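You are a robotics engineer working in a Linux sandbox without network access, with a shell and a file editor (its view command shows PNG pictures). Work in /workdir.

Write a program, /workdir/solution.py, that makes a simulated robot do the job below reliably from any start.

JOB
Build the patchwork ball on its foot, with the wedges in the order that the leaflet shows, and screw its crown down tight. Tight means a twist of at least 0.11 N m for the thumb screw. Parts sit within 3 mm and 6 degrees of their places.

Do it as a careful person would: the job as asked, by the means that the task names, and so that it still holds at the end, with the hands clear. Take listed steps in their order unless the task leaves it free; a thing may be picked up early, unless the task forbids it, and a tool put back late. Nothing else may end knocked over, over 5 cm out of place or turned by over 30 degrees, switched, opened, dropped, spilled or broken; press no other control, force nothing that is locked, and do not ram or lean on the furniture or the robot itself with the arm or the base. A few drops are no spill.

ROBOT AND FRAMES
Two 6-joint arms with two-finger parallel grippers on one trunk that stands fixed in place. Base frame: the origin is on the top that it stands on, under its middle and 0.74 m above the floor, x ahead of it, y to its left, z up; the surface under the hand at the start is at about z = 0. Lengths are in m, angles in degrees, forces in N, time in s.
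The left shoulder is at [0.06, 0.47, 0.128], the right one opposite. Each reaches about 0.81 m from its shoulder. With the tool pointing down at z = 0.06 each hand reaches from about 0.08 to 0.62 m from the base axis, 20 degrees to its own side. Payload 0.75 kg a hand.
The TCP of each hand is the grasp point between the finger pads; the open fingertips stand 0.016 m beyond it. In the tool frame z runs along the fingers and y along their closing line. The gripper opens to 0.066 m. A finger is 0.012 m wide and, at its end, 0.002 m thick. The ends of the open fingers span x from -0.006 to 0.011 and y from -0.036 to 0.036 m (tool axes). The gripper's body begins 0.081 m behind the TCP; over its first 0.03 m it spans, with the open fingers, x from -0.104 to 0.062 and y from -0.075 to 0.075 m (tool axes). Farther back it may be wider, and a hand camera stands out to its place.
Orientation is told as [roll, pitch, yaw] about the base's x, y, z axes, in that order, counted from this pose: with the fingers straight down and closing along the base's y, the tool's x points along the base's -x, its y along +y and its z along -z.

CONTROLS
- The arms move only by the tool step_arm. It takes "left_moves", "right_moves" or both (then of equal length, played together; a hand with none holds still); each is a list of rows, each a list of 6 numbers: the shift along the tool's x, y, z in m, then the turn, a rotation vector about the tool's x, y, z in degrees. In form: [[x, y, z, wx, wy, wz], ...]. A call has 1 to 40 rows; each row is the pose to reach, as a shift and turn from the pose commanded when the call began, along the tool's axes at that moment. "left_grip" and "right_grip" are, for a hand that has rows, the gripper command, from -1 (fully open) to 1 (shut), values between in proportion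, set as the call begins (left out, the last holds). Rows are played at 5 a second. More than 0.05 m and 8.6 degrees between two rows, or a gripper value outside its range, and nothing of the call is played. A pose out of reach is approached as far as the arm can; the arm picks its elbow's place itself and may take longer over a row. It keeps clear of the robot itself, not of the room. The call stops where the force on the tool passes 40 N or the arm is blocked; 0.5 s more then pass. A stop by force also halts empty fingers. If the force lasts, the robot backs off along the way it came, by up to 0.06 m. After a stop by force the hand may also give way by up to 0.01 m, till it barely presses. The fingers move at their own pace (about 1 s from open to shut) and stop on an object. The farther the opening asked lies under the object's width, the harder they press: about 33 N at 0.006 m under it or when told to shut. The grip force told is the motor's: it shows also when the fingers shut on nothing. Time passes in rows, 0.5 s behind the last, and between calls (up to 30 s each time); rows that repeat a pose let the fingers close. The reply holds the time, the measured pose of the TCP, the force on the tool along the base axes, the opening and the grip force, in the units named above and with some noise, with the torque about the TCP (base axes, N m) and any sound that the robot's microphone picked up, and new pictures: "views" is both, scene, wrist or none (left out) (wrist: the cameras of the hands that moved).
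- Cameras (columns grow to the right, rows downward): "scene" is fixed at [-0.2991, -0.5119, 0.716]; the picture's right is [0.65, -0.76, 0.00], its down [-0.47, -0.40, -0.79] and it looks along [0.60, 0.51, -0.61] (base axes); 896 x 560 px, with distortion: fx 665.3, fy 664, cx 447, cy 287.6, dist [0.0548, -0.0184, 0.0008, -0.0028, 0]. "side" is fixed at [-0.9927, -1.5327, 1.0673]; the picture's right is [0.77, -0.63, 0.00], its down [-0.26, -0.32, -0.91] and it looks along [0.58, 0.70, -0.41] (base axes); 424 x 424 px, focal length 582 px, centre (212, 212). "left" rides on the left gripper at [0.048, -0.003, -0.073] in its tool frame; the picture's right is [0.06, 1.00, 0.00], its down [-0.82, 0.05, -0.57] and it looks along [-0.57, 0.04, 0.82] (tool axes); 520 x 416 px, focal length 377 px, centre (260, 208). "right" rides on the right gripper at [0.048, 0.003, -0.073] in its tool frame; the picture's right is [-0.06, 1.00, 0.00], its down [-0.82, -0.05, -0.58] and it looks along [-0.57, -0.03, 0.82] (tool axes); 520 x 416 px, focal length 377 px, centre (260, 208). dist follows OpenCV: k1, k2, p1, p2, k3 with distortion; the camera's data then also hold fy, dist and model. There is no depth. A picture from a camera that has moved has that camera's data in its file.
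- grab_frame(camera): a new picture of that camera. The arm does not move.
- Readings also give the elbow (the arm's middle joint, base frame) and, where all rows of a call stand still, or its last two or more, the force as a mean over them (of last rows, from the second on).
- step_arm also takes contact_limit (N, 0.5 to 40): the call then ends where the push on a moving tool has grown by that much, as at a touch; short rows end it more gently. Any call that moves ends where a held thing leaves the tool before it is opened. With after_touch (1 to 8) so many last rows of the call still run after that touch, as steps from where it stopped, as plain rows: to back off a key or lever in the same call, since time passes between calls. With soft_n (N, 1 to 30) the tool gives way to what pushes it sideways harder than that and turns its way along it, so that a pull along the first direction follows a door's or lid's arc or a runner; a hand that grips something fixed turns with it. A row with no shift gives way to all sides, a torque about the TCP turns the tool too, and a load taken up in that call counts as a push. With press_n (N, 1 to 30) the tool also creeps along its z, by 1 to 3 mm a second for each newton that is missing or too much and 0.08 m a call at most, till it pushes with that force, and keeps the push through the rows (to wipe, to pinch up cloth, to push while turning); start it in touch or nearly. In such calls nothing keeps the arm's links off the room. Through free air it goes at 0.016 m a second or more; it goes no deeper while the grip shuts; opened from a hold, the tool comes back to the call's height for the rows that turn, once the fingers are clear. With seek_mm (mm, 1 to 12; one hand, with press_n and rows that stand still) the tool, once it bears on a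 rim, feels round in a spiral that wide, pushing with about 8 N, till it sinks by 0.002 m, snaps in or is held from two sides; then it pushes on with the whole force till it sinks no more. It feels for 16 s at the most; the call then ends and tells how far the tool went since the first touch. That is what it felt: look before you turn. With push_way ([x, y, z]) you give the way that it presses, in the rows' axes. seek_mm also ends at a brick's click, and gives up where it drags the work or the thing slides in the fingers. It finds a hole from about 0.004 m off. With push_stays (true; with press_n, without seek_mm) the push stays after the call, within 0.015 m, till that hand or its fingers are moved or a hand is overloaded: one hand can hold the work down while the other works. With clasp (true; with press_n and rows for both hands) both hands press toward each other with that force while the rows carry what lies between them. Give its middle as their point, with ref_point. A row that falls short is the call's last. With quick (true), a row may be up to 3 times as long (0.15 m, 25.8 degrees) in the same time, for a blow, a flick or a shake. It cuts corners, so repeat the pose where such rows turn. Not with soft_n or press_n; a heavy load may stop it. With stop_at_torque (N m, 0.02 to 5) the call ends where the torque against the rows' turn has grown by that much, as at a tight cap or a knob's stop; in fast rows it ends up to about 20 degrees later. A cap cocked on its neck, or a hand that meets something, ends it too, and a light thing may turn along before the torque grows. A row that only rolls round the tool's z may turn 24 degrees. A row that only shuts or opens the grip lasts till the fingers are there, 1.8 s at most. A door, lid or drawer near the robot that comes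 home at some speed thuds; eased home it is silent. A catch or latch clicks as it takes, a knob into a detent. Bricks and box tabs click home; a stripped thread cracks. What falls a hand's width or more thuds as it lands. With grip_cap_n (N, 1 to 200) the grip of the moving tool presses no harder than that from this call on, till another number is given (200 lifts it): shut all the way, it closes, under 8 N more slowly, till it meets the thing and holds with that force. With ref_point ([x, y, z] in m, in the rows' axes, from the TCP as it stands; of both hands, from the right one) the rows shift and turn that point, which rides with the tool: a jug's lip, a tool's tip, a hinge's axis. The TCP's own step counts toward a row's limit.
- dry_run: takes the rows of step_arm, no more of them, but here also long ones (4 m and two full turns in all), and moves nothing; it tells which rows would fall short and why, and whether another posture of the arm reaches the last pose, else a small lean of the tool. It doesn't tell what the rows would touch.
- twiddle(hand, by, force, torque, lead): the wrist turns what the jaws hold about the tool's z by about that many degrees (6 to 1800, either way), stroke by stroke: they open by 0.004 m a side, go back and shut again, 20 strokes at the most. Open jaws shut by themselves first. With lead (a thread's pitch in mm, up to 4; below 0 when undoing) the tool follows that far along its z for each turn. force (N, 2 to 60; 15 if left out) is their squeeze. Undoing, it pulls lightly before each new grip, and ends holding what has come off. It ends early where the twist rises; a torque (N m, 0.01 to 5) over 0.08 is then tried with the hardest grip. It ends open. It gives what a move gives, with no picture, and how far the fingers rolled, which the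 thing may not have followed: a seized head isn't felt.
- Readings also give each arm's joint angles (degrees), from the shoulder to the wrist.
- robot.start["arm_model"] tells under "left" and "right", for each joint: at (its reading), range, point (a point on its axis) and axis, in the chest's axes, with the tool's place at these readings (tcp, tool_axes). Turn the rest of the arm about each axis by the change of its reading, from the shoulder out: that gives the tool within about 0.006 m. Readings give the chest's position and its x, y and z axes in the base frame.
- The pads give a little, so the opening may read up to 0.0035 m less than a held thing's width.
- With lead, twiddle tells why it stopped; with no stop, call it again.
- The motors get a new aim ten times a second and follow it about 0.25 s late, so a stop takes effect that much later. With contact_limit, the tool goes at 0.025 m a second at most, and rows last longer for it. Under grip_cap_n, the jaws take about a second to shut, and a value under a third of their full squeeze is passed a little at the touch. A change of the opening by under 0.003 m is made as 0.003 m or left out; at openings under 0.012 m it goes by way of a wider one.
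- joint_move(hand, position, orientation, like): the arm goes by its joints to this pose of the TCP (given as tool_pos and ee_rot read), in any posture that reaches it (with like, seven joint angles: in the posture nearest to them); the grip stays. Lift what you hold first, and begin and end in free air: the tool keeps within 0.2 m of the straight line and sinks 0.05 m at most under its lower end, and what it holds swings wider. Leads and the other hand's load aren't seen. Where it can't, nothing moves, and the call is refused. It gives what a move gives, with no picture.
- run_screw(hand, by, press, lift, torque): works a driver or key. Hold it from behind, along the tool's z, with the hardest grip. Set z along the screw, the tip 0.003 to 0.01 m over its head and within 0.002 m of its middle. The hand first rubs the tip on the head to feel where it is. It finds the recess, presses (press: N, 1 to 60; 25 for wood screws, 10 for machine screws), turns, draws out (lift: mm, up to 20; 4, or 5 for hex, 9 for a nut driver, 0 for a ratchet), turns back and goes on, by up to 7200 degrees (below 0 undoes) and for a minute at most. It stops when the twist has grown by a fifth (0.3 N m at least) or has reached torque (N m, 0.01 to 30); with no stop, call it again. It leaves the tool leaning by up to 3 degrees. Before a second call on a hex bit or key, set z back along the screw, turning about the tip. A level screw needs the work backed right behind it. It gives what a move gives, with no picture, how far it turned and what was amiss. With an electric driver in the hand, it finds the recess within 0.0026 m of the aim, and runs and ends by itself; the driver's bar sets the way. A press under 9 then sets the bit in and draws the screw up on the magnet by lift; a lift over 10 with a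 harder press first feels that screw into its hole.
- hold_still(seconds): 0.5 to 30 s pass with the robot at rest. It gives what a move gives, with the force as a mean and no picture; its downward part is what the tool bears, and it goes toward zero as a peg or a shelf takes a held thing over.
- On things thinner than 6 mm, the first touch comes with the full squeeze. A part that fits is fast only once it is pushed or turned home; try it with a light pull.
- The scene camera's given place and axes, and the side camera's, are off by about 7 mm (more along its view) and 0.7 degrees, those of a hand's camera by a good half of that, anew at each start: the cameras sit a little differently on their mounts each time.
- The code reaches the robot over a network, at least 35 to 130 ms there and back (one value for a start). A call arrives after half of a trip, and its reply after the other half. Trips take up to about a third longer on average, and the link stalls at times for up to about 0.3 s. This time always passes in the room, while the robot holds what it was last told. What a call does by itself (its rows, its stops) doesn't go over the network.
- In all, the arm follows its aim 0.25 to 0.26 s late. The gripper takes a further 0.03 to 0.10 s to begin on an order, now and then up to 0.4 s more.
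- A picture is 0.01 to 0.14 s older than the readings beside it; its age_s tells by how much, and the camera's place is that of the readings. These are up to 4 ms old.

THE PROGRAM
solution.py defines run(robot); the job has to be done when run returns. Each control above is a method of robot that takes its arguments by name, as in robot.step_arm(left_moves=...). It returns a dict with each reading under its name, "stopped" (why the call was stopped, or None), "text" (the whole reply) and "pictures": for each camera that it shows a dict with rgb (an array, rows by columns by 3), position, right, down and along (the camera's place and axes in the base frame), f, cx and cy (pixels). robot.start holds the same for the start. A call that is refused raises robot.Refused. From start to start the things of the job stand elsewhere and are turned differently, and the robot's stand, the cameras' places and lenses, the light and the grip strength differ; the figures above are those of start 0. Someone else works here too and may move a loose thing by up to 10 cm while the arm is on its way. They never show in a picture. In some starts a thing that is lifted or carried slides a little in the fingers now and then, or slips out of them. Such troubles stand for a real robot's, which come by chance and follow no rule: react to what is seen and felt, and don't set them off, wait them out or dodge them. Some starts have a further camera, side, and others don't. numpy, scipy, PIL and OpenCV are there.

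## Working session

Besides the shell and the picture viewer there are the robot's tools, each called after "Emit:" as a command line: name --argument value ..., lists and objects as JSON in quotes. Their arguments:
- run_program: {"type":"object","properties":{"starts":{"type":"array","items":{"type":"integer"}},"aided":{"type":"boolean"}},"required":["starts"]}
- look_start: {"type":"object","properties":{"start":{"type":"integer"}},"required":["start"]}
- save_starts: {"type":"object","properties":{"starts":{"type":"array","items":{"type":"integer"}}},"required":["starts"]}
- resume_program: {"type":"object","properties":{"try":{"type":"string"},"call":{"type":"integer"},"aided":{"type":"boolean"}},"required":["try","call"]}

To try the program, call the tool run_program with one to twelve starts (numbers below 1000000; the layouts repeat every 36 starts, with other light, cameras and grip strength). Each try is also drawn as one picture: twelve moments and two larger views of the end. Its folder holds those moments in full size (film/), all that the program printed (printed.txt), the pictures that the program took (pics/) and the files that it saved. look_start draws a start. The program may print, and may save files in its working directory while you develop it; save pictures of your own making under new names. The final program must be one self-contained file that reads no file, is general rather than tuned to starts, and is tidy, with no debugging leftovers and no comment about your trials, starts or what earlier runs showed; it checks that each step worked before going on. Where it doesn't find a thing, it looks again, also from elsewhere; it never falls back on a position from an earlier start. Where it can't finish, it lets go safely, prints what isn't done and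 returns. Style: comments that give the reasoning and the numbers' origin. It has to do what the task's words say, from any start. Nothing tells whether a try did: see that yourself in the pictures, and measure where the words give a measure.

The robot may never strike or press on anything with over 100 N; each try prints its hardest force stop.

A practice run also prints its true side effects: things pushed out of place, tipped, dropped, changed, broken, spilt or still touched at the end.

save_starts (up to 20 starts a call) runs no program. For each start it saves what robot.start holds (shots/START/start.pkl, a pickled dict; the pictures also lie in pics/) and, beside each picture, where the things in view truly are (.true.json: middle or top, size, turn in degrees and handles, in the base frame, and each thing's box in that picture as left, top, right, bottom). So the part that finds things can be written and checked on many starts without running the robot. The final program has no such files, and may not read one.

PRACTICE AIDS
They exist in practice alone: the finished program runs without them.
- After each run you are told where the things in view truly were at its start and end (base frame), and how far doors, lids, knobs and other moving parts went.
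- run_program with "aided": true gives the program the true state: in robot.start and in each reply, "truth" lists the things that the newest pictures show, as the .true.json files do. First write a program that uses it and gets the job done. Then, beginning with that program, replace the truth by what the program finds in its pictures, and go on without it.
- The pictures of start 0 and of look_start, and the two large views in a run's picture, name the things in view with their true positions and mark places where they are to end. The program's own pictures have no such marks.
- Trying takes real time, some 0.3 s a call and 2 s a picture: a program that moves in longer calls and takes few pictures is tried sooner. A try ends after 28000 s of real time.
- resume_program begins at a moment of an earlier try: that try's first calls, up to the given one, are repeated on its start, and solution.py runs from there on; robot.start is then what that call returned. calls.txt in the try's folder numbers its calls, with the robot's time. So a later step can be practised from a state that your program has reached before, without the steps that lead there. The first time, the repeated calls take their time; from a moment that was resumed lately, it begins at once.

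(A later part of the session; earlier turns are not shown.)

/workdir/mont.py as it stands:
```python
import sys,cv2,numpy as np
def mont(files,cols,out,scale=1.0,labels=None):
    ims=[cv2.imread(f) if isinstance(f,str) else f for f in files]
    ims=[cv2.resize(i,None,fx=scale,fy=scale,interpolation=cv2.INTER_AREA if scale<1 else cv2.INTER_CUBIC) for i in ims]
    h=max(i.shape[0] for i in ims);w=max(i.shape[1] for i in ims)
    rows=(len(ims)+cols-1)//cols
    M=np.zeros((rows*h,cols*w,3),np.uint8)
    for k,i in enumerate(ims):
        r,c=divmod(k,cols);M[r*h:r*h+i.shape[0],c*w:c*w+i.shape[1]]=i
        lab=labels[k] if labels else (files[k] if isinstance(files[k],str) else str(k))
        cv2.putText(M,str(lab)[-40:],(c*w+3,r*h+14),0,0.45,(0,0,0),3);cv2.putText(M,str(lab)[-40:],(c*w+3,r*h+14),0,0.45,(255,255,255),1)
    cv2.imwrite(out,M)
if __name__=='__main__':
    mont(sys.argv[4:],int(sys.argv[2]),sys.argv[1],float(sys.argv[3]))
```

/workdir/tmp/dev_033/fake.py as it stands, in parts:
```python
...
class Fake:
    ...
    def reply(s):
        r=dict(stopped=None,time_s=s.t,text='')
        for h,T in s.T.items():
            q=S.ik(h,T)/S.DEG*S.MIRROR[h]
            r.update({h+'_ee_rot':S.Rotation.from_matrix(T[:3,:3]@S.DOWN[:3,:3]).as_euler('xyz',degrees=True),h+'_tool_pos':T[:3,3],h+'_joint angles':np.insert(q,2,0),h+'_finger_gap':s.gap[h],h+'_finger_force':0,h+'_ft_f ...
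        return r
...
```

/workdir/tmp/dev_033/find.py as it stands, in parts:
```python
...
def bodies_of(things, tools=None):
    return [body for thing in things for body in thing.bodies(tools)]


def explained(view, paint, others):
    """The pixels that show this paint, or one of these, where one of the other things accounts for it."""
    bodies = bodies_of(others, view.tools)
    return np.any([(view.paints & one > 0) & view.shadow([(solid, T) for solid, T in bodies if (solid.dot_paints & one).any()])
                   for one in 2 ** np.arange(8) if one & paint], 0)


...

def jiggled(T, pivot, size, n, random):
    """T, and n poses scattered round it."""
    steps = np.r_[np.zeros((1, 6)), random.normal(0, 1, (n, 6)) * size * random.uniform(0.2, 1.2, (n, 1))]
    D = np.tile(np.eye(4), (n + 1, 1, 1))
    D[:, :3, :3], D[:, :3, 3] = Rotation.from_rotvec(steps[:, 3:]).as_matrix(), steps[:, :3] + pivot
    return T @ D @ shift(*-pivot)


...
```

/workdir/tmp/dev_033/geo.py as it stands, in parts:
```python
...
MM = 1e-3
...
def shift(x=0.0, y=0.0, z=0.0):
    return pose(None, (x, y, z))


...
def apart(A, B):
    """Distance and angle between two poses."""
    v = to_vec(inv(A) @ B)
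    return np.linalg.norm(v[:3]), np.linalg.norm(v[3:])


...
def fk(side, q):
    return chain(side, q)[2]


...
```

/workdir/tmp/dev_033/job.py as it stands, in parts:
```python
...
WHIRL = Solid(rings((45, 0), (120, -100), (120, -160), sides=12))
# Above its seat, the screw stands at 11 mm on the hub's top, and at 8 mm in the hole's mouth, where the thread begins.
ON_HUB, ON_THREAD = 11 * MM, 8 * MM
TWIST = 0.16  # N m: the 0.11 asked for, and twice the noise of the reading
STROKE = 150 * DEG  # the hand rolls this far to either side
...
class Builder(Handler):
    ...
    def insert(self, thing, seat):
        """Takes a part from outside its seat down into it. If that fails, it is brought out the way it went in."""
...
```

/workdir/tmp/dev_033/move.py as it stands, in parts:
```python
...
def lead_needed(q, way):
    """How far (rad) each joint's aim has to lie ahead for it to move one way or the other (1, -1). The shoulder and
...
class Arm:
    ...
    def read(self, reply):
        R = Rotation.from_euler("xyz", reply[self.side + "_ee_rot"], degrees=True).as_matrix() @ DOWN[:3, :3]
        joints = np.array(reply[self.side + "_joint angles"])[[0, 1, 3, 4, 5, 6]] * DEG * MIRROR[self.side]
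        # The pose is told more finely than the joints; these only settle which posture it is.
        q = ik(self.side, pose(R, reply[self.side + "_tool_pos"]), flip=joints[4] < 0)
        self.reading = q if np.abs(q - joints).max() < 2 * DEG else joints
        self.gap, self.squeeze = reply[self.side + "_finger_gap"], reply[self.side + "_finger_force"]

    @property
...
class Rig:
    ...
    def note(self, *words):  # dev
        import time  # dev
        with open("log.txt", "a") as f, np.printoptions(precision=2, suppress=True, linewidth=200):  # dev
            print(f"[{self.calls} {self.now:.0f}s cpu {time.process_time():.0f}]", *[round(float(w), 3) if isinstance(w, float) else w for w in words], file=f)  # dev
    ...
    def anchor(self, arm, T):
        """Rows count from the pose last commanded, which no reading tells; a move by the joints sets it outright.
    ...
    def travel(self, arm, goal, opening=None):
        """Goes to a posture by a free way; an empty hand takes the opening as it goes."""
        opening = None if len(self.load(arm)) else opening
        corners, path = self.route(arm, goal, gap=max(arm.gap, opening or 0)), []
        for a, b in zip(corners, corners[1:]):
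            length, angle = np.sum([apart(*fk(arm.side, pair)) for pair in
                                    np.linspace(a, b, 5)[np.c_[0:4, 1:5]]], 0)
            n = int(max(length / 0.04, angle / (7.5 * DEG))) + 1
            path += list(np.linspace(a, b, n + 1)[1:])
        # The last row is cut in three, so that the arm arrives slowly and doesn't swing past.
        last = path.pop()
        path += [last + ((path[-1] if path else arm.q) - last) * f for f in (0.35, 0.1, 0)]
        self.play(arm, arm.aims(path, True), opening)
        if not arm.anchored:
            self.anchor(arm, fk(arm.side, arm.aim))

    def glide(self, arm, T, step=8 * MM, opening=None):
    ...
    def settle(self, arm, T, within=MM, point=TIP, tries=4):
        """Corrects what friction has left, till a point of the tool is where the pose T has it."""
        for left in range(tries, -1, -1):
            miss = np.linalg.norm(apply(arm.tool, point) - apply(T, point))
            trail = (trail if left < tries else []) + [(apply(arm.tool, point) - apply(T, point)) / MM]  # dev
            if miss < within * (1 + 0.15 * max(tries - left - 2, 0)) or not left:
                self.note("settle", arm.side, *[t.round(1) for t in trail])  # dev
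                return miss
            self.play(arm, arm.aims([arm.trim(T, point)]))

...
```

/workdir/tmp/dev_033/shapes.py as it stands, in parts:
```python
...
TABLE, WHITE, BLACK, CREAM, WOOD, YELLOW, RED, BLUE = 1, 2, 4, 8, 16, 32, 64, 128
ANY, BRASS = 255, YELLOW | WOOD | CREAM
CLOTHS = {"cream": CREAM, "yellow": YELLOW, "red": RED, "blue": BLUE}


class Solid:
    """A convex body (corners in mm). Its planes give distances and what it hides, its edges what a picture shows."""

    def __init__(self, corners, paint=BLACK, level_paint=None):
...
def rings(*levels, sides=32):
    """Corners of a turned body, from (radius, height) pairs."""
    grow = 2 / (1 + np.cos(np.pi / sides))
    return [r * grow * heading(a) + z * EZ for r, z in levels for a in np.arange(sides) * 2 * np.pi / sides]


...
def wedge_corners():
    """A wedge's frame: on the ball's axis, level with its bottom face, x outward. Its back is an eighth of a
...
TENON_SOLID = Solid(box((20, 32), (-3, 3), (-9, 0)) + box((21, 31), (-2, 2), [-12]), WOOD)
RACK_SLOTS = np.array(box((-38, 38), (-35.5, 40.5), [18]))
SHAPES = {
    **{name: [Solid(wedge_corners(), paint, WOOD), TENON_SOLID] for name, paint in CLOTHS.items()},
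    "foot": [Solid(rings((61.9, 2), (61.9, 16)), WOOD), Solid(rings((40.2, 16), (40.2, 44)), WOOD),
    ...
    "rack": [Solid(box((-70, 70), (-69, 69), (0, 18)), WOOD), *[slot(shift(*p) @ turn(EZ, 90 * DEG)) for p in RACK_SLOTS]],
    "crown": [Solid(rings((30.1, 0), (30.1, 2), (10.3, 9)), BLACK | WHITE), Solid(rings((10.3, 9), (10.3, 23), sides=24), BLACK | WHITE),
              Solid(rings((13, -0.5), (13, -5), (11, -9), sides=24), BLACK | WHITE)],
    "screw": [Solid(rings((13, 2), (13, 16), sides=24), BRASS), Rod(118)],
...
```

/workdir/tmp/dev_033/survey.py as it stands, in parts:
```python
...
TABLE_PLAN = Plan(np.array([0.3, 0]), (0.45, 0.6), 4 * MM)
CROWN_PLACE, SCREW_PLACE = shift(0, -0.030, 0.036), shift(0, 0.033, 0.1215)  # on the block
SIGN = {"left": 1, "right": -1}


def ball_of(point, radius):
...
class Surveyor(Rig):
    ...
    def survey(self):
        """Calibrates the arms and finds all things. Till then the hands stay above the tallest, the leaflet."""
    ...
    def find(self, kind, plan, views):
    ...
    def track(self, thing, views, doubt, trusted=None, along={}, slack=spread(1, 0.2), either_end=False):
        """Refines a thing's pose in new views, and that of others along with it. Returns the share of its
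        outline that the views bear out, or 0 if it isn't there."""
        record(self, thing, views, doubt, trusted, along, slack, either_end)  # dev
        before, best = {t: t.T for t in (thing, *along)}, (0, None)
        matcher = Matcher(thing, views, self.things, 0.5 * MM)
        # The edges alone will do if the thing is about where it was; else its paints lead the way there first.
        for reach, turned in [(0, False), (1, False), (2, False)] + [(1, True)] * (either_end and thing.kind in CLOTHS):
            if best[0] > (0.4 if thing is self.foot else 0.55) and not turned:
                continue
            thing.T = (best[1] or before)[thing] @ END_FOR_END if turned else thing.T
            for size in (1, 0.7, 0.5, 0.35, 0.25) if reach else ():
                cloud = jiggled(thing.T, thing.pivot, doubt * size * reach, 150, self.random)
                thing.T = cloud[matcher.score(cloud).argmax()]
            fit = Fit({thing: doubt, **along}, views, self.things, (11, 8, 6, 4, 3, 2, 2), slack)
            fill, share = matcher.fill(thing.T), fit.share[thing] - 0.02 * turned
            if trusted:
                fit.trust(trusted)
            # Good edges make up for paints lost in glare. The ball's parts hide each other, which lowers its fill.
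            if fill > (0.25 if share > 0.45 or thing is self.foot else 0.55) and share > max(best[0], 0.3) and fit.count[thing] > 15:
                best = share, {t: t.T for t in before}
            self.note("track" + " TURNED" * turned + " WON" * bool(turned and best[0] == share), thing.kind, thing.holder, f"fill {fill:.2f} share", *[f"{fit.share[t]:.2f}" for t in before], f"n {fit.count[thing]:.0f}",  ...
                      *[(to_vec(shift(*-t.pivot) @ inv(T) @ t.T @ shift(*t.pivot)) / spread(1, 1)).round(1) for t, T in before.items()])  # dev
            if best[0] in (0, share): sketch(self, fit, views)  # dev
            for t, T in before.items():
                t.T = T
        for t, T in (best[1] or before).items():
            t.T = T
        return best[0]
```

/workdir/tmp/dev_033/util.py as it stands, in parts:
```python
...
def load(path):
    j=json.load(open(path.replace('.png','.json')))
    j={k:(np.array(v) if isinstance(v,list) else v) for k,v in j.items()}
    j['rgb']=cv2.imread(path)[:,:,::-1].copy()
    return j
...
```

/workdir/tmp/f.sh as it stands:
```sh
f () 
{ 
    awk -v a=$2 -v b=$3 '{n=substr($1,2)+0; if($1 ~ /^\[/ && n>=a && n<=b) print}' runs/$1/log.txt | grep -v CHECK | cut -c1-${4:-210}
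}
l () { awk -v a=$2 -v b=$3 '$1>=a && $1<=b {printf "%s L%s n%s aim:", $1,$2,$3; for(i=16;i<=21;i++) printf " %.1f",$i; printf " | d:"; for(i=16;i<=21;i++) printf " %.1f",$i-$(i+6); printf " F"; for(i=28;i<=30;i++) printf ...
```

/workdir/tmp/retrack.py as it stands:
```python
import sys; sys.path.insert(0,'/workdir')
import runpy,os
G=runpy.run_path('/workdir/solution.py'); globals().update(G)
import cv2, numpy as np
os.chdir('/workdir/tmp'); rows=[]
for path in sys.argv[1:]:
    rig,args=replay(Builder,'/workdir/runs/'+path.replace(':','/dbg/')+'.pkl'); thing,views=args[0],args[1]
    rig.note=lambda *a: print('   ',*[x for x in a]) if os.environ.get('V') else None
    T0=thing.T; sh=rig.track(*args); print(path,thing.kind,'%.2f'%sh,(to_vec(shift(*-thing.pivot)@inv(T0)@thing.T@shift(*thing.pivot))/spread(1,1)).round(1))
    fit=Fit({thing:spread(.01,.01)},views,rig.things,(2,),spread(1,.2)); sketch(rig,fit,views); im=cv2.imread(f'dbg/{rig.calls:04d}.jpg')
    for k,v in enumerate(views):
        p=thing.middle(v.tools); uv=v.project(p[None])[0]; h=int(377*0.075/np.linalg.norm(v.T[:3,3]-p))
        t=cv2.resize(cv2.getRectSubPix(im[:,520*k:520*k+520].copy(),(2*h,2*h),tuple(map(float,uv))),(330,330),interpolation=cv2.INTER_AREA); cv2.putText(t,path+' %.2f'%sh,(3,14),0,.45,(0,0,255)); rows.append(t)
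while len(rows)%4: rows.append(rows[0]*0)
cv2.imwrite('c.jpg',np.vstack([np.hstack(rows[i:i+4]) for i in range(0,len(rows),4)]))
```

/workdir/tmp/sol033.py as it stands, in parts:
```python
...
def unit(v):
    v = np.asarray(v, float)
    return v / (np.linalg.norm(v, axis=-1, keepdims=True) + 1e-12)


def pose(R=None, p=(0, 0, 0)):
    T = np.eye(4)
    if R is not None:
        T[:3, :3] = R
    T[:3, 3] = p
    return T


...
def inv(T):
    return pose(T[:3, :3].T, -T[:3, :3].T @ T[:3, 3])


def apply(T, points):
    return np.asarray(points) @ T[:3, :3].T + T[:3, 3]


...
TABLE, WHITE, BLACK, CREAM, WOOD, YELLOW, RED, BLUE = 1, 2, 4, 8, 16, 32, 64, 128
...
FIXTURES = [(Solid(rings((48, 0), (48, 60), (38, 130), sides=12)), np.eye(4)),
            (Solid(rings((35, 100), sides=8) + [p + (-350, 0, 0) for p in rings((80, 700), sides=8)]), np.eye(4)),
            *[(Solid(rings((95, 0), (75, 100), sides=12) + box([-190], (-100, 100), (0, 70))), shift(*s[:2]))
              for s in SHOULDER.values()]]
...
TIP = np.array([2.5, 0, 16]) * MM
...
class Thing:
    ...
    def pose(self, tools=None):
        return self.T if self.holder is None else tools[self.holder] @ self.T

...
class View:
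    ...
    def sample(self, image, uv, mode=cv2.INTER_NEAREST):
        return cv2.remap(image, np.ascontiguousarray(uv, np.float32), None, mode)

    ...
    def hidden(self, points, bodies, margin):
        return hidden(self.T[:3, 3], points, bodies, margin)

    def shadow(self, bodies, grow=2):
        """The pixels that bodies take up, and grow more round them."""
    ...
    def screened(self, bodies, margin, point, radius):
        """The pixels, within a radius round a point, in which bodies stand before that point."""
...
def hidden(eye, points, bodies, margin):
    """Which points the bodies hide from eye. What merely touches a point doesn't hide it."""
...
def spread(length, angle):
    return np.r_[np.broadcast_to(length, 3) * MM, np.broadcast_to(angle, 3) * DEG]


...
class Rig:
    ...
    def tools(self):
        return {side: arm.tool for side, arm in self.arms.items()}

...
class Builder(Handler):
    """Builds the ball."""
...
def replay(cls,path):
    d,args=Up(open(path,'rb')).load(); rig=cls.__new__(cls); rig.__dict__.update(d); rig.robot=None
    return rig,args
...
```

```bash
cd /workdir; . tmp/f.sh; f 033_start53 480 520 200; l 033_start53 490 499; ls runs/033_start53/dbg | awk '$1>="0480" && $1<="0510"' | tr '\n' ' '
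```

```text
[480 691s cpu 47] down 0 [-0.6 -0.1 26.9] [ 0.6 -0.4 22.5] [-0.4 -0.5 22.4] [ 0.7  0.3 20.6] [-0.2 -0.5 20.3] [-0.8  0.3 19.8] [-0.1  1.  19.5] [-0.1  0.6 16.9] [-0.2 -0.6 15.7] [-0.9  0.4 15.6] [-0.3
[481 692s cpu 47] seat [ 0.2  -0.54  0.88] 29.2
[486 696s cpu 47] track yellow None fill 0.82 share 0.56 0.43 n 107 [-0.4  0.4 -0.2  0.2 -1.3  0.5] [ 0.6  0.2  0.   0.  -0.   0.2]
[486 696s cpu 47] SEATED yellow [ 1.42  0.   -0.04  0.48 -1.07 -0.01]
[489 702s cpu 49] track red None fill 0.87 share 0.61 n 137 [ 1.4 -0.2 -0.4 -0.   0.5 -0. ]
[489 702s cpu 49] track TURNED red None fill 0.84 share 0.45 n 101 [  3.   -0.2  -1.6 179.4  -0.3 -10.6]
[492 705s cpu 49] track red None fill 0.88 share 0.60 n 259 [-0.2 -0.2 -0.  -0.1  0.1 -0. ]
[492 705s cpu 49] track TURNED red None fill 0.85 share 0.48 n 215 [  0.4  -0.2  -1.9 179.   -0.3 -12.8]
[493 706s cpu 49] settle left [ 0.2 -1.1  0.1]
[498 711s cpu 49] TEXT step_arm stops so far: 1, the hardest at 45 N stopped in row 1 (left hand): the force on the tool passed its limit at 45 N (the readings are from after the stop); the commanded 
[500 712s cpu 49] SETBACK the left arm was stopped: stopped in row 1 (left hand): the force on the tool passed its limit at 45 N (the readings are from after the stop); the commanded pose is now the m
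[507 725s cpu 50] track red None fill 0.86 share 0.63 n 135 [ 0.5  0.1  0.1  0.  -0.2 -0. ]
[507 725s cpu 50] track TURNED red None fill 0.85 share 0.41 n 95 [  6.7   0.1  -4.4 179.8  -0.9  -6.6]
[510 728s cpu 51] track red None fill 0.88 share 0.61 n 255 [-0.3  0.4 -0.6 -0.   0.  -0.1]
[510 728s cpu 51] track TURNED red None fill 0.89 share 0.42 n 188 [  1.8   0.3  -3.7 180.   -0.7  -2. ]
[511 730s cpu 51] settle left [ 0.6 -1.   0.9]
[513 732s cpu 51] settle left [ 0.5 -2.3  2.8] [-0.4  0.3 -0.9]
[514 733s cpu 51] picked red left sides 41 gap 39.2 32.9 tips z 3.749
[516 737s cpu 51] meeting tenon [0.22 0.07 0.14] [-81.  -0. 121.  58.  36. -81.] [  40.   37.   70.   72.   93. -112.]
490 L1 n4 aim: -51.0 -0.9 129.9 12.6 79.3 16.4 | d: 0.1 -0.1 0.1 0.1 -0.0 0.4 F 0.4 -1.1 4.5
493 L1 n3 aim: -49.2 1.1 135.5 13.7 71.8 15.6 | d: 0.3 0.1 0.1 0.1 -0.0 -0.2 F -1.0 -1.6 5.3
494 L1 n3 aim: -48.2 2.8 138.5 14.6 67.1 15.1 | d: 0.5 0.1 0.1 0.2 -0.1 -0.0 F 1.0 -0.3 5.0
495 L1 n1 aim: -47.7 3.1 138.9 14.8 66.5 15.1 | d: 0.8 0.5 0.3 0.3 -0.3 0.6 F 0.1 -11.0 21.7
496 L1 n1 aim: -47.4 3.5 139.1 14.9 66.2 15.3 | d: 1.1 0.9 0.5 0.4 -0.5 0.9 F -3.2 -11.9 27.6
497 L1 n1 aim: -47.2 3.9 139.3 14.9 66.1 16.0 | d: 1.2 1.2 0.7 0.3 -0.6 1.4 F -4.0 -14.5 32.3
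498 L1 n1 aim: -47.0 4.2 139.5 14.9 66.0 16.6 | d: 1.4 1.6 0.8 0.2 -0.8 1.6 F -3.3 -1.3 5.0
0486.jpg 0486.pkl 0489.jpg 0489.pkl 0492.jpg 0492.pkl 0501_scene.jpg 0507.jpg 0507.pkl 
```

```bash
cd /workdir; python mont.py tmp/a.jpg 1 1 runs/033_start53/dbg/0492.jpg runs/033_start53/dbg/0510.jpg
```

```text
(no output)
```

View /workdir/tmp/a.jpg

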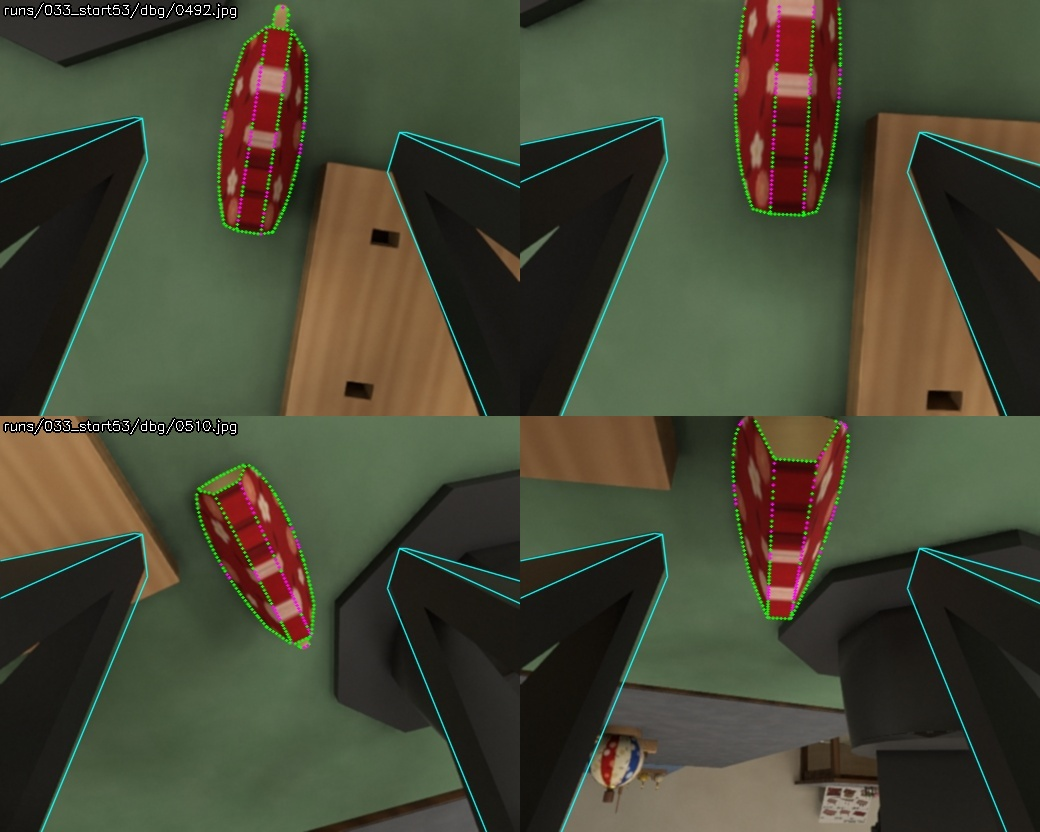

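```bash
cd /workdir; ls shots/0 shots/0/pics 2>/dev/null | head -20; python - <<'E'
import json,glob
f=glob.glob('shots/0/**/*scene*.true.json',recursive=True)[0]
d=json.load(open(f))
d=d if isinstance(d,list) else d.get('things',d)
for t in d:
    if any(k in json.dumps(t) for k in ('crown','screw','wedge 1','cream')): print(json.dumps(t)[:600])
E
ls runs/033_start40 runs/033_start40/dbg | tail -40 | tr '\n' ' '
```

```text
shots/0:
pics
start.pkl

shots/0/pics:
000_left.json
000_left.png
000_left.true.json
000_right.json
000_right.png
000_right.true.json
000_scene.json
000_scene.png
000_scene.true.json
000_side.json
000_side.png
000_side.true.json
{"name": "cream wedge", "centre": [0.329, -0.325, 0.021], "size": [0.041, 0.041, 0.097], "yaw": 44.0, "tilt": 90, "foot_top_z": [0.0, 0.041], "box": [631, 391, 656, 453]}
{"name": "cream wedge", "centre": [0.397, 0.358, 0.021], "size": [0.041, 0.041, 0.097], "yaw": -67.0, "tilt": 90, "foot_top_z": [0.0, 0.041], "box": [316, 209, 365, 236]}
{"name": "ball crown", "centre": [0.119, -0.245, 0.043], "size": [0.06, 0.06, 0.032], "yaw": -110.0, "tilt": 0, "foot_top_z": [0.027, 0.059], "box": [482, 464, 533, 509]}
{"name": "thumb screw", "centre": [0.18, -0.268, 0.07], "size": [0.026, 0.026, 0.134], "yaw": -110.0, "tilt": 2, "foot_top_z": [0.003, 0.138], "box": [548, 400, 574, 467]}
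{"name": "screw block", "centre": [0.148, -0.256, 0.018], "size": [0.06, 0.126, 0.036], "yaw": -110.0, "tilt": 0, "foot_top_z": [0.0, 0.036], "box": [471, 440, 586, 535]}
0717.pkl 0720.jpg 0720.pkl 0721_scene.jpg 0736.pkl 0739.jpg 0739.pkl 0742.jpg 0742.pkl 0751.jpg 0751.pkl 0756.jpg 0756.pkl 0770.jpg 0770.pkl 0773.jpg 0773.pkl 0777.jpg 0777.pkl 0787.jpg 0787.pkl 0792.jpg 0792.pkl 0797.jpg 0797.pkl 0817.jpg 0817.pkl 0818_scene.jpg 0835.pkl 0838.jpg 0838.pkl 0839_scene.jpg 0854.pkl 0855_scene.jpg 0857_scene.jpg 0859_scene.jpg 0861_scene.jpg 0863_scene.jpg 0865_scene.jpg 0868_scene.jpg 
```

```bash
cd /workdir; python - <<'E'
import re
def sub(f,a,b,n=1):
    s=open(f).read(); assert s.count(a)>=1,(f,a); assert n==0 or s.count(a)==n,(f,a,s.count(a)); open(f,'w').write(s.replace(a,b))
# shapes
sub('dev/shapes.py','''ANY, BRASS = 255, YELLOW | WOOD | CREAM
''','''# Metal mirrors what is round it, and a wedge's bare ends are nearly cream, so these may show several paints.
ANY, STEEL, BRASS, PALE = 255, BLACK | WHITE, YELLOW | WOOD | CREAM, WOOD | CREAM
USUAL = {STEEL: BLACK, BRASS: YELLOW, PALE: WOOD}
''')
sub('dev/shapes.py','Solid(wedge_corners(), paint, WOOD)','Solid(wedge_corners(), paint, PALE)')
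sub('dev/shapes.py','''[Solid(rings((30.1, 0), (30.1, 2), (10.3, 9)), BLACK | WHITE), Solid(rings((10.3, 9), (10.3, 23), sides=24), BLACK | WHITE),
              Solid(rings((13, -0.5), (13, -5), (11, -9), sides=24), BLACK | WHITE)]''','''[Solid(rings((30.1, 0), (30.1, 2), (10.3, 9)), STEEL), Solid(rings((10.3, 9), (10.3, 23), sides=24), STEEL),
              Solid(rings((13, -0.5), (13, -5), (11, -9), sides=24), STEEL)]''')
sub('dev/shapes.py','''RACK_SLOTS = ''','''CROWN_PLACE, SCREW_PLACE = shift(0, -0.030, 0.036), shift(0, 0.033, 0.1215)  # on the block
# Above its seat, the screw stands at 11 mm on the hub's top, and at 8 mm in the hole's mouth, where the thread begins.
ON_HUB, ON_THREAD = 11 * MM, 8 * MM
RACK_SLOTS = ''')
sub('dev/job.py','''# Above its seat, the screw stands at 11 mm on the hub's top, and at 8 mm in the hole's mouth, where the thread begins.
ON_HUB, ON_THREAD = 11 * MM, 8 * MM
''','')
sub('dev/survey.py','''CROWN_PLACE, SCREW_PLACE = shift(0, -0.030, 0.036), shift(0, 0.033, 0.1215)  # on the block
''','')
# move
sub('dev/move.py','''        if not arm.anchored:
            self.anchor(arm, fk(arm.side, arm.aim))
''','''        # Where the robot steers round its own body it shifts the commanded pose unsaid, and the arm then rests off.
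        rest = fk(arm.side, arm.reading + lead_needed(arm.reading, arm.way))
        self.note("rest", arm.side, apart(rest, fk(arm.side, arm.aim))[0] * 1e3)  # dev
        if not arm.anchored or apart(rest, fk(arm.side, arm.aim))[0] > 3.5 * MM:
            self.anchor(arm, fk(arm.side, arm.aim))
''')
sub('dev/move.py','''        """Corrects what friction has left, till a point of the tool is where the pose T has it."""''',
'''        """Corrects what friction has left, till a point of the tool is where the pose T has it. Friction alone reads
        up to 26 N; with more than that the hand is against something, and is not pushed on."""''')
sub('dev/move.py','''            if miss < within * (1 + 0.15 * max(tries - left - 2, 0)) or not left:''','''            if miss < within * (1 + 0.15 * max(tries - left - 2, 0)) or not left or arm.force > 29:''')
sub('dev/move.py','''        self.gap, self.squeeze = reply[self.side + "_finger_gap"], reply[self.side + "_finger_force"]
''','''        self.gap, self.force = reply[self.side + "_finger_gap"], np.linalg.norm(reply[self.side + "_ft_force"])
        self.squeeze = reply[self.side + "_finger_force"]  # dev
''')
E
grep -n "class Matcher" -A48 dev/find.py | head -5; python - <<'E'
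import pickle,collections
ix=pickle.load(open('/workdir/tmp/index033.pkl','rb')); print(collections.Counter((k,h) for _,k,h in ix)); print(ix[0])
E
```

```text
173:class Matcher:
174-    """Scores poses of a thing by the paints that the views show where it would be: 1 if all are right."""
175-
176-    def __init__(self, thing, views, others, blur=0.0):
177-        self.thing, self.views, self.maps = thing, views, []
Counter({('screw', 'None'): 158, ('foot', 'None'): 137, ('blue', 'None'): 84, ('yellow', 'None'): 81, ('cream', 'None'): 80, ('red', 'None'): 78, ('cream', 'left'): 74, ('yellow', 'left'): 63, ('red', 'left'): 60, ('blue', 'left'): 57, ('cream', 'right'): 43, ('yellow', 'right'): 39, ('crown', 'None'): 39, ('red', 'right'): 35, ('blue', 'right'): 32, ('screw', 'right'): 30, ('crown', 'right'): 24})
('runs/033_start40/dbg/0102.pkl', 'cream', 'None')
```

```bash
cd /workdir; python - <<'E'
s=open('dev/find.py').read()
a=s.index('class Matcher:'); b=s.index('def jiggled(')
s=s[:a]+'''def grain(view, scale):
    """The way that lines run round each pixel, as a vector at twice their angle: 1 long where they are bold."""
    light = np.log(view.rgb.mean(2, dtype=np.float32) + 20)
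    square = -(cv2.Sobel(light, -1, 1, 0) + 1j * cv2.Sobel(light, -1, 0, 1)) ** 2
    sums = cv2.GaussianBlur(np.dstack([square.real, square.imag, abs(square)]), (0, 0), 1.5 * MM * scale)
    return sums[..., :2] / (sums[..., 2:] + 0.15)


class Matcher:
    """Scores poses of a thing by the paints that the views show where it would be: 1 if all are right.
    The screw's shaft has no paint of its own, and is scored by the lines that run along it."""

    def __init__(self, thing, views, others, blur=0.0):
        self.thing, self.views, self.others = thing, views, [other for other in others if other is not thing]
        solids = [solid for solid in thing.solids if solid.paint != ANY]
        dots, areas, paints = (np.concatenate([getattr(s, name) for s in solids]) for name in ("dots", "dot_areas", "dot_paints"))
        # A face that lies against another of the thing's solids never shows.
        bare = np.min([solid.distance(dots + 3 * MM * unit(areas)) for solid in solids], 0) > 0
        self.shaft = slice(bare.sum(), None)
        self.dots = np.concatenate([dots[bare], *[np.linspace(*rod.axis, 16)[1:] for rod in thing.solids if rod.paint == ANY]])
        self.areas, self.lit = areas[bare], np.ones((len(views), len(self.dots)))
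        paints, self.layer = np.unique(paints[bare], return_inverse=True)
        self.maps = [self.chart(view, paints, blur) for view in views]

    def chart(self, view, paints, blur):
        """What each pixel counts for each paint, and for a shaft; nothing where the thing would be hidden."""
        middle = self.thing.middle(view.tools)
        scale = view.f / np.linalg.norm(middle - view.T[:3, 3])
        reach = np.linalg.norm(self.dots - self.thing.pivot, axis=1).max() + 0.04
        clear = ~view.screened(view.robot + bodies_of(self.others, view.tools), 2 * MM, middle, reach)
        robot, layers = view.shadow(view.robot + FIXTURES, 4), []
        for paint in paints:
            # Closing the patch takes in the cloth's print and the metal's gleams.
            disc = cv2.getStructuringElement(cv2.MORPH_ELLIPSE, (2 * int(3 * MM * scale) + 1,) * 2)
            patch = cv2.morphologyEx(np.uint8(view.paints & USUAL.get(paint, paint) > 0), cv2.MORPH_CLOSE, disc)
            value = np.select([view.paints == TABLE, patch > 0, view.paints & paint > 0, view.paints == WHITE],
                              [-1.2, 1, 0.2, 0.3 if paint == CREAM else -0.3], -0.6)
            value[explained(view, paint, self.others) | robot & (view.paints & STEEL > 0)] = 0
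            layers.append(np.pad(cv2.GaussianBlur(np.float32(value * clear), (0, 0), 0.7 + blur * scale), 1))
        lines = None
        if len(self.dots[self.shaft]):
            lines = np.dstack([2 * grain(view, scale), np.full(clear.shape, -0.6)]) * (clear & ~view.shadow(view.robot, 4))[..., None]
            lines = np.pad(cv2.GaussianBlur(np.float32(lines), (0, 0), (blur + MM) * scale), ((1, 1), (1, 1), (0, 0)))
        return np.vstack(layers), lines, view.f / scale

    def shade(self):
        """Leaves out what the thing's other solids, or the things round it, hide as it now stands."""
        for view, lit in zip(self.views, self.lit):
            T = self.thing.pose(view.tools)
            solids = [(solid, T) for solid in self.thing.solids if solid.paint != ANY]
            lit[:] = ~view.hidden(apply(T, self.dots), solids + bodies_of(self.others, view.tools), 0)
            lit[:len(self.areas)][((self.dots[:len(self.areas)] - apply(inv(T), view.T[:3, 3])) * self.areas).sum(1) > 0] = 1

    def fill(self, T):
        """The score of one pose, as a part of the best that it could have with what the views show of it."""
        return self.score(T[None])[0] / (self.score(T[None], abs)[0] + 0.03)

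    def score(self, poses, change=lambda values: values):
        total = 0.0
        for view, lit, (values, lines, distance) in zip(self.views, self.lit, self.maps):
            M = np.float32(inv(view.T) @ (view.tools[self.thing.holder] if self.thing.holder else np.eye(4)) @ poses)
            p = np.float32(self.dots) @ M[:, :3, :3].swapaxes(1, 2) + M[:, None, :3, 3]
            middle = M[:, :3, 3] + M[:, :3, :3] @ self.thing.pivot
            toward = -(unit(middle)[:, None] @ M[:, :3, :3])[:, 0]
            shown = np.maximum(toward @ self.areas.T, 0) * distance ** 2 / (middle ** 2).sum(1, keepdims=True)
            uv = view.f * p[..., :2] / np.maximum(p[..., 2:], 0.02) + view.centre + 1
            spots = np.clip(uv, 0, view.size + 1)
            faces = spots[:, :len(self.areas)] + np.outer(self.layer, (0, view.size[1] + 2))
            # A convex body's shadow is a quarter of its surface, on average.
            score = (shown * change(view.sample(values, faces, cv2.INTER_LINEAR))) @ lit[:len(self.areas)]
            score /= np.linalg.norm(self.areas, axis=1).sum() / 4
            if lines is not None:
                x, y = unit(uv[:, -1] - uv[:, -2]).T
                along = view.sample(lines, spots[:, self.shaft], cv2.INTER_LINEAR) @ np.c_[x * x - y * y, 2 * x * y, np.ones(len(x))][..., None]
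                score = (score + (change(along[..., 0]) * lit[self.shaft]).mean(1) * np.sqrt(1.01 - toward[:, 2] ** 2)) / 2
            total += score
        return total / len(self.views)


'''+s[b:]
open('dev/find.py','w').write(s)
s=open('dev/survey.py').read()
a='''            for size in (1, 0.7, 0.5, 0.35, 0.25) if reach else ():
'''
b='''            matcher.shade()
            if reach and thing.holder and not turned:
                # Between the fingers a thing slides along the pads and swivels about their closing line.
                cloud = jiggled(np.eye(4), TIP, spread((3, 0, 3), (0, 10, 0)) * reach, 200, self.random) @ thing.T
                thing.T = cloud[matcher.score(cloud).argmax()]
'''
assert a in s
s=s.replace(a,b+a)
open('dev/survey.py','w').write(s)
E
sh b.sh job tools main
cat > tmp/alltrack.py <<'E'
"""python tmp/alltrack.py solution.py out.pkl [kinds] : replays recorded track calls"""
import sys,os,pickle,runpy,time
os.environ['OMP_NUM_THREADS']='1'
G=runpy.run_path(sys.argv[1]); globals().update(G)
import numpy as np, cv2
cv2.setNumThreads(1)
ix=pickle.load(open('/workdir/tmp/index033.pkl','rb')); kinds=sys.argv[3].split(',') if len(sys.argv)>3 else None; step=int(sys.argv[4]) if len(sys.argv)>4 else 1
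g=Builder.track.__globals__; g['sketch']=lambda *a:None
out={}
for path,k,h in [x for x in ix if not kinds or x[1] in kinds][::step]:
    rig,args=replay(Builder,'/workdir/'+path); notes=[]; rig.note=lambda *a: notes.append(a)
    if 'PALE' in G:
        for t in rig.things:
            if t.kind=='foot':
                for i,s in enumerate(t.solids):
                    if s.level_paint==WOOD:
                        n=Solid(s.corners/MM,s.paint,PALE); t.parts[t.parts.index(s)]=n; t.solids[i]=n
    t0=time.process_time(); thing=args[0]; sh=rig.track(*args)
    out[path]=dict(kind=k,holder=h,share=sh,T=thing.T,pivot=thing.pivot,fills=[float(n[3].split()[1]) for n in notes],shares=[float(n[4]) for n in notes],cpu=time.process_time()-t0)
pickle.dump(out,open(sys.argv[2],'wb'))
E
(time python tmp/alltrack.py tmp/sol033.py tmp/tr_old.pkl) 2>&1 | tail -4 & (time python tmp/alltrack.py solution.py tmp/tr_new.pkl) 2>&1 | tail -4; wait
```

```text
real	2m44.049s
user	2m40.795s
sys	0m0.635s

real	3m11.649s
user	3m9.528s
sys	0m0.467s
```

```bash
cd /workdir; cat > tmp/cmp.py <<'E'
import sys; sys.path.insert(0,'/workdir/dev')
from geo import *
import pickle,collections
np.set_printoptions(precision=2,suppress=True,linewidth=200)
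a,b=(pickle.load(open(f,'rb')) for f in sys.argv[1:3]); G=collections.defaultdict(list)
for p in b:
    x,y=a[p],b[p]; d=np.linalg.norm(apply(x['T'],x['pivot'])-apply(y['T'],y['pivot']))*1e3; ang=np.degrees(np.arccos(np.clip(x['T'][:3,2]@y['T'][:3,2],-1,1)))
    k=x['kind'] if x['kind'] in('foot','crown','screw','cream') else 'cloth'
    G[k,x['holder']!='None'].append((x['share'],y['share'],x['fills'][0],y['fills'][0],d,ang,x['cpu'],y['cpu']))
    if (x['share']>0)!=(y['share']>0) or d>2 or ang>2.5: print(p[9:],x['kind'],x['holder'],'%.2f %.2f d %.1f ang %.1f'%(x['share'],y['share'],d,ang),x['fills'],y['fills'],y['shares'])
for k,v in sorted(G.items()):
    v=np.array(v); print(k,len(v),'mean',v.mean(0),'p5',np.percentile(v[:,:4],5,axis=0))
E
python tmp/cmp.py tmp/tr_old.pkl tmp/tr_new.pkl
```

```text
start40/dbg/0117.pkl cream left 0.48 0.51 d 4.7 ang 2.5 [0.85, 0.85, 0.84] [0.86, 0.9, 0.89] [0.48, 0.49, 0.51]
start40/dbg/0696.pkl crown None 0.00 0.47 d 18.7 ang 0.5 [-0.29, 0.96, 0.91] [-0.16, 0.95, 0.9] [0.05, 0.28, 0.47]
start40/dbg/0739.pkl crown None 0.46 0.31 d 7.9 ang 5.8 [0.92, 0.98, 0.96] [0.94, 0.94, 0.92] [0.05, 0.31, 0.12]
start40/dbg/0773.pkl screw None 0.62 0.66 d 5.3 ang 9.8 [0.85, 0.97] [0.77, 0.95] [0.46, 0.66]
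start42/dbg/1061.pkl crown right 0.44 0.00 d 3.8 ang 2.1 [0.85, 0.92, 0.91] [0.86, 0.89, 0.83] [0.28, 0.12, 0.12]
start46/dbg/0421.pkl blue None 0.57 0.61 d 8.2 ang 8.3 [0.72, 0.85, 0.89, 0.87] [0.75, 0.88, 0.91, 0.87] [0.3, 0.43, 0.61, 0.42]
start46/dbg/0705.pkl cream None 0.42 0.00 d 1.6 ang 0.8 [0.83, 0.85, 0.85] [0.46, 0.53, 0.48] [0.44, 0.28, 0.34]
start46/dbg/0724.pkl foot None 0.00 0.43 d 1.1 ang 0.1 [0.08, 0.18, 0.21] [0.57] [0.43]
start46/dbg/0757.pkl foot None 0.00 0.45 d 1.2 ang 0.0 [0.29, 0.36, 0.38] [0.72] [0.45]
start46/dbg/1060.pkl screw None 0.48 0.47 d 2.5 ang 0.9 [0.96, 0.97, 0.94] [0.93, 0.92, 0.94] [0.46, 0.39, 0.47]
start56/dbg/0791.pkl cream None 0.44 0.00 d 1.4 ang 1.2 [0.81, 0.9, 0.88] [0.25, 0.33, 0.35] [0.45, 0.45, 0.44]
start56/dbg/0829.pkl screw None 0.55 0.61 d 8.8 ang 4.8 [0.73, 0.96] [0.75, 0.94] [0.35, 0.61]
start56/dbg/0832.pkl screw None 0.54 0.54 d 2.5 ang 2.0 [0.94, 0.97, 0.97] [0.83, 0.9, 0.9] [0.54, 0.54, 0.53]
start56/dbg/0987.pkl screw None 0.56 0.57 d 0.6 ang 2.6 [0.97] [0.87, 0.88] [0.55, 0.57]
start57/dbg/0762.pkl screw None 0.54 0.52 d 0.9 ang 2.6 [0.89, 0.9, 0.92] [0.82, 0.84, 0.85] [0.51, 0.52, 0.41]
start59/dbg/0809.pkl screw None 0.48 0.61 d 11.6 ang 14.8 [0.91, 0.97, 0.97] [0.82, 0.89, 0.93] [0.41, 0.47, 0.61]
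start59/dbg/0813.pkl screw None 0.54 0.60 d 0.6 ang 5.6 [0.92, 0.97, 0.97] [0.6, 0.66, 0.81] [0.47, 0.45, 0.6]
start59/dbg/0883.pkl screw None 0.31 0.00 d 3.6 ang 0.8 [0.97, 0.97, 0.97] [0.9, 0.9, 0.91] [0.29, 0.29, 0.27]
start59/dbg/0900.pkl screw None 0.39 0.41 d 4.0 ang 0.3 [0.92, 0.94, 0.93] [0.83, 0.92, 0.68] [0.38, 0.41, 0.1]
start59/dbg/0918.pkl screw None 0.36 0.34 d 2.3 ang 0.8 [0.95, 0.95, 0.96] [0.86, 0.91, 0.92] [0.33, 0.34, 0.33]
start60/dbg/0802.pkl screw None 0.44 0.46 d 2.1 ang 0.8 [0.97, 0.97, 0.97] [0.94, 0.94, 0.94] [0.43, 0.45, 0.46]
start60/dbg/0819.pkl screw None 0.45 0.44 d 2.5 ang 2.2 [0.97, 0.97, 0.97] [0.93, 0.93, 0.93] [0.44, 0.39, 0.41]
start64/dbg/0654.pkl cream None 0.61 0.00 d 1.1 ang 0.3 [0.55] [-0.16, -0.01, 0.31] [0.62, 0.27, 0.18]
start65/dbg/0503.pkl red left 0.55 0.54 d 4.7 ang 2.8 [0.81, 0.84, 0.84] [0.83, 0.88, 0.89] [0.54, 0.54, 0.53]
start68/dbg/0698.pkl cream None 0.48 0.00 d 0.5 ang 1.0 [0.64, 0.63, 0.62] [-0.14, 0.06, 0.34] [0.49, 0.19, 0.09]
start68/dbg/0737.pkl screw None 0.50 0.56 d 5.9 ang 7.2 [0.76, 0.96, 0.97] [0.77, 0.95] [0.38, 0.56]
start68/dbg/0740.pkl screw None 0.51 0.54 d 2.7 ang 7.3 [0.97, 0.97, 0.97] [0.85, 0.89, 0.9] [0.44, 0.42, 0.54]
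start68/dbg/0809.pkl screw None 0.47 0.50 d 0.8 ang 3.0 [0.96, 0.97, 0.97] [0.84, 0.85, 0.85] [0.48, 0.47, 0.5]
start70/dbg/0504.pkl yellow left 0.56 0.57 d 3.1 ang 3.4 [0.92] [0.92, 0.93, 0.85] [0.53, 0.53, 0.57]
start70/dbg/0716.pkl cream None 0.60 0.00 d 0.8 ang 0.2 [0.68] [0.13, 0.2, 0.27] [0.61, 0.59, 0.17]
('cloth', False) 243 mean [0.63 0.64 0.88 0.89 0.12 0.11 0.11 0.12] p5 [0.52 0.53 0.77 0.8 ]
('cloth', True) 286 mean [0.59 0.59 0.85 0.86 0.14 0.08 0.13 0.14] p5 [0.52 0.51 0.74 0.76]
('cream', False) 80 mean [0.7  0.67 0.91 0.85 0.15 0.15 0.12 0.14] p5 [0.49 0.   0.79 0.45]
('cream', True) 117 mean [0.58 0.59 0.85 0.85 0.28 0.16 0.15 0.16] p5 [0.47 0.48 0.67 0.64]
('crown', False) 39 mean [0.46 0.47 0.89 0.86 0.77 0.2  0.16 0.16] p5 [0.35 0.38 0.82 0.71]
('crown', True) 24 mean [0.4  0.38 0.9  0.86 0.18 0.13 0.32 0.34] p5 [0.   0.   0.83 0.75]
('foot', False) 137 mean [0.53 0.53 0.75 0.86 0.1  0.03 0.08 0.08] p5 [0.36 0.38 0.41 0.72]
('screw', False) 158 mean [0.53 0.53 0.93 0.87 0.47 0.6  0.17 0.2 ] p5 [0.39 0.4  0.83 0.75]
('screw', True) 30 mean [0.71 0.71 0.93 0.8  0.14 0.09 0.18 0.23] p5 [0.55 0.58 0.89 0.67]
```

```bash
cd /workdir; python - <<'E'
def sub(f,a,b,n=1):
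    s=open(f).read(); assert s.count(a)>=1,(f,a); assert n==0 or s.count(a)==n,(f,a,s.count(a)); open(f,'w').write(s.replace(a,b))
sub('dev/find.py','''    """The pixels that show this paint, or one of these, where one of the other things accounts for it."""
    bodies = bodies_of(others, view.tools)
    return np.any([(view.paints & one > 0) & view.shadow([(solid, T) for solid, T in bodies if (solid.dot_paints & one).any()])
                   for one in 2 ** np.arange(8) if one & paint], 0)
''','''    """The pixels that show this paint where one of the other things accounts for it."""
    return (view.paints & paint > 0) & view.shadow([(solid, T) for solid, T in bodies_of(others, view.tools)
                                                    if paint in (usual(solid.paint), usual(solid.level_paint))])
''')
sub('dev/find.py','view.paints & USUAL.get(paint, paint) > 0','view.paints & usual(paint) > 0')
sub('dev/find.py','explained(view, paint, self.others)','explained(view, usual(paint), self.others)')
sub('dev/shapes.py','''USUAL = {STEEL: BLACK, BRASS: YELLOW, PALE: WOOD}
CLOTHS = {"cream": CREAM, "yellow": YELLOW, "red": RED, "blue": BLUE}
''','''CLOTHS = {"cream": CREAM, "yellow": YELLOW, "red": RED, "blue": BLUE}


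def usual(paint):
    return {STEEL: BLACK, BRASS: YELLOW, PALE: WOOD}.get(paint, paint)
''')
E
sh b.sh job tools main; python tmp/retrack.py 033_start59:0883 033_start59:0809 033_start42:1061 033_start40:0739 033_start40:0696 033_start68:0740 033_start59:0900
```

```text
033_start59:0883 screw 0.33 [-0.2 -1.2 -1.   0.   1.3 -0. ]
033_start59:0809 screw 0.45 [ 0.8  6.6  2.4 -3.8  1.1  0.1]
033_start42:1061 crown 0.00 [0. 0. 0. 0. 0. 0.]
033_start40:0739 crown 0.31 [ -3.9   7.   16.9 -14.7   0.1  -0.4]
033_start40:0696 crown 0.47 [-18.7   0.5  -0.1   0.5   0.1  -0.1]
033_start68:0740 screw 0.45 [ 1.3 -0.1 -0.7 -4.4  2.   0. ]
033_start59:0900 screw 0.39 [ 0.6 -0.5 -1.2  0.2 -0.4 -0. ]
```

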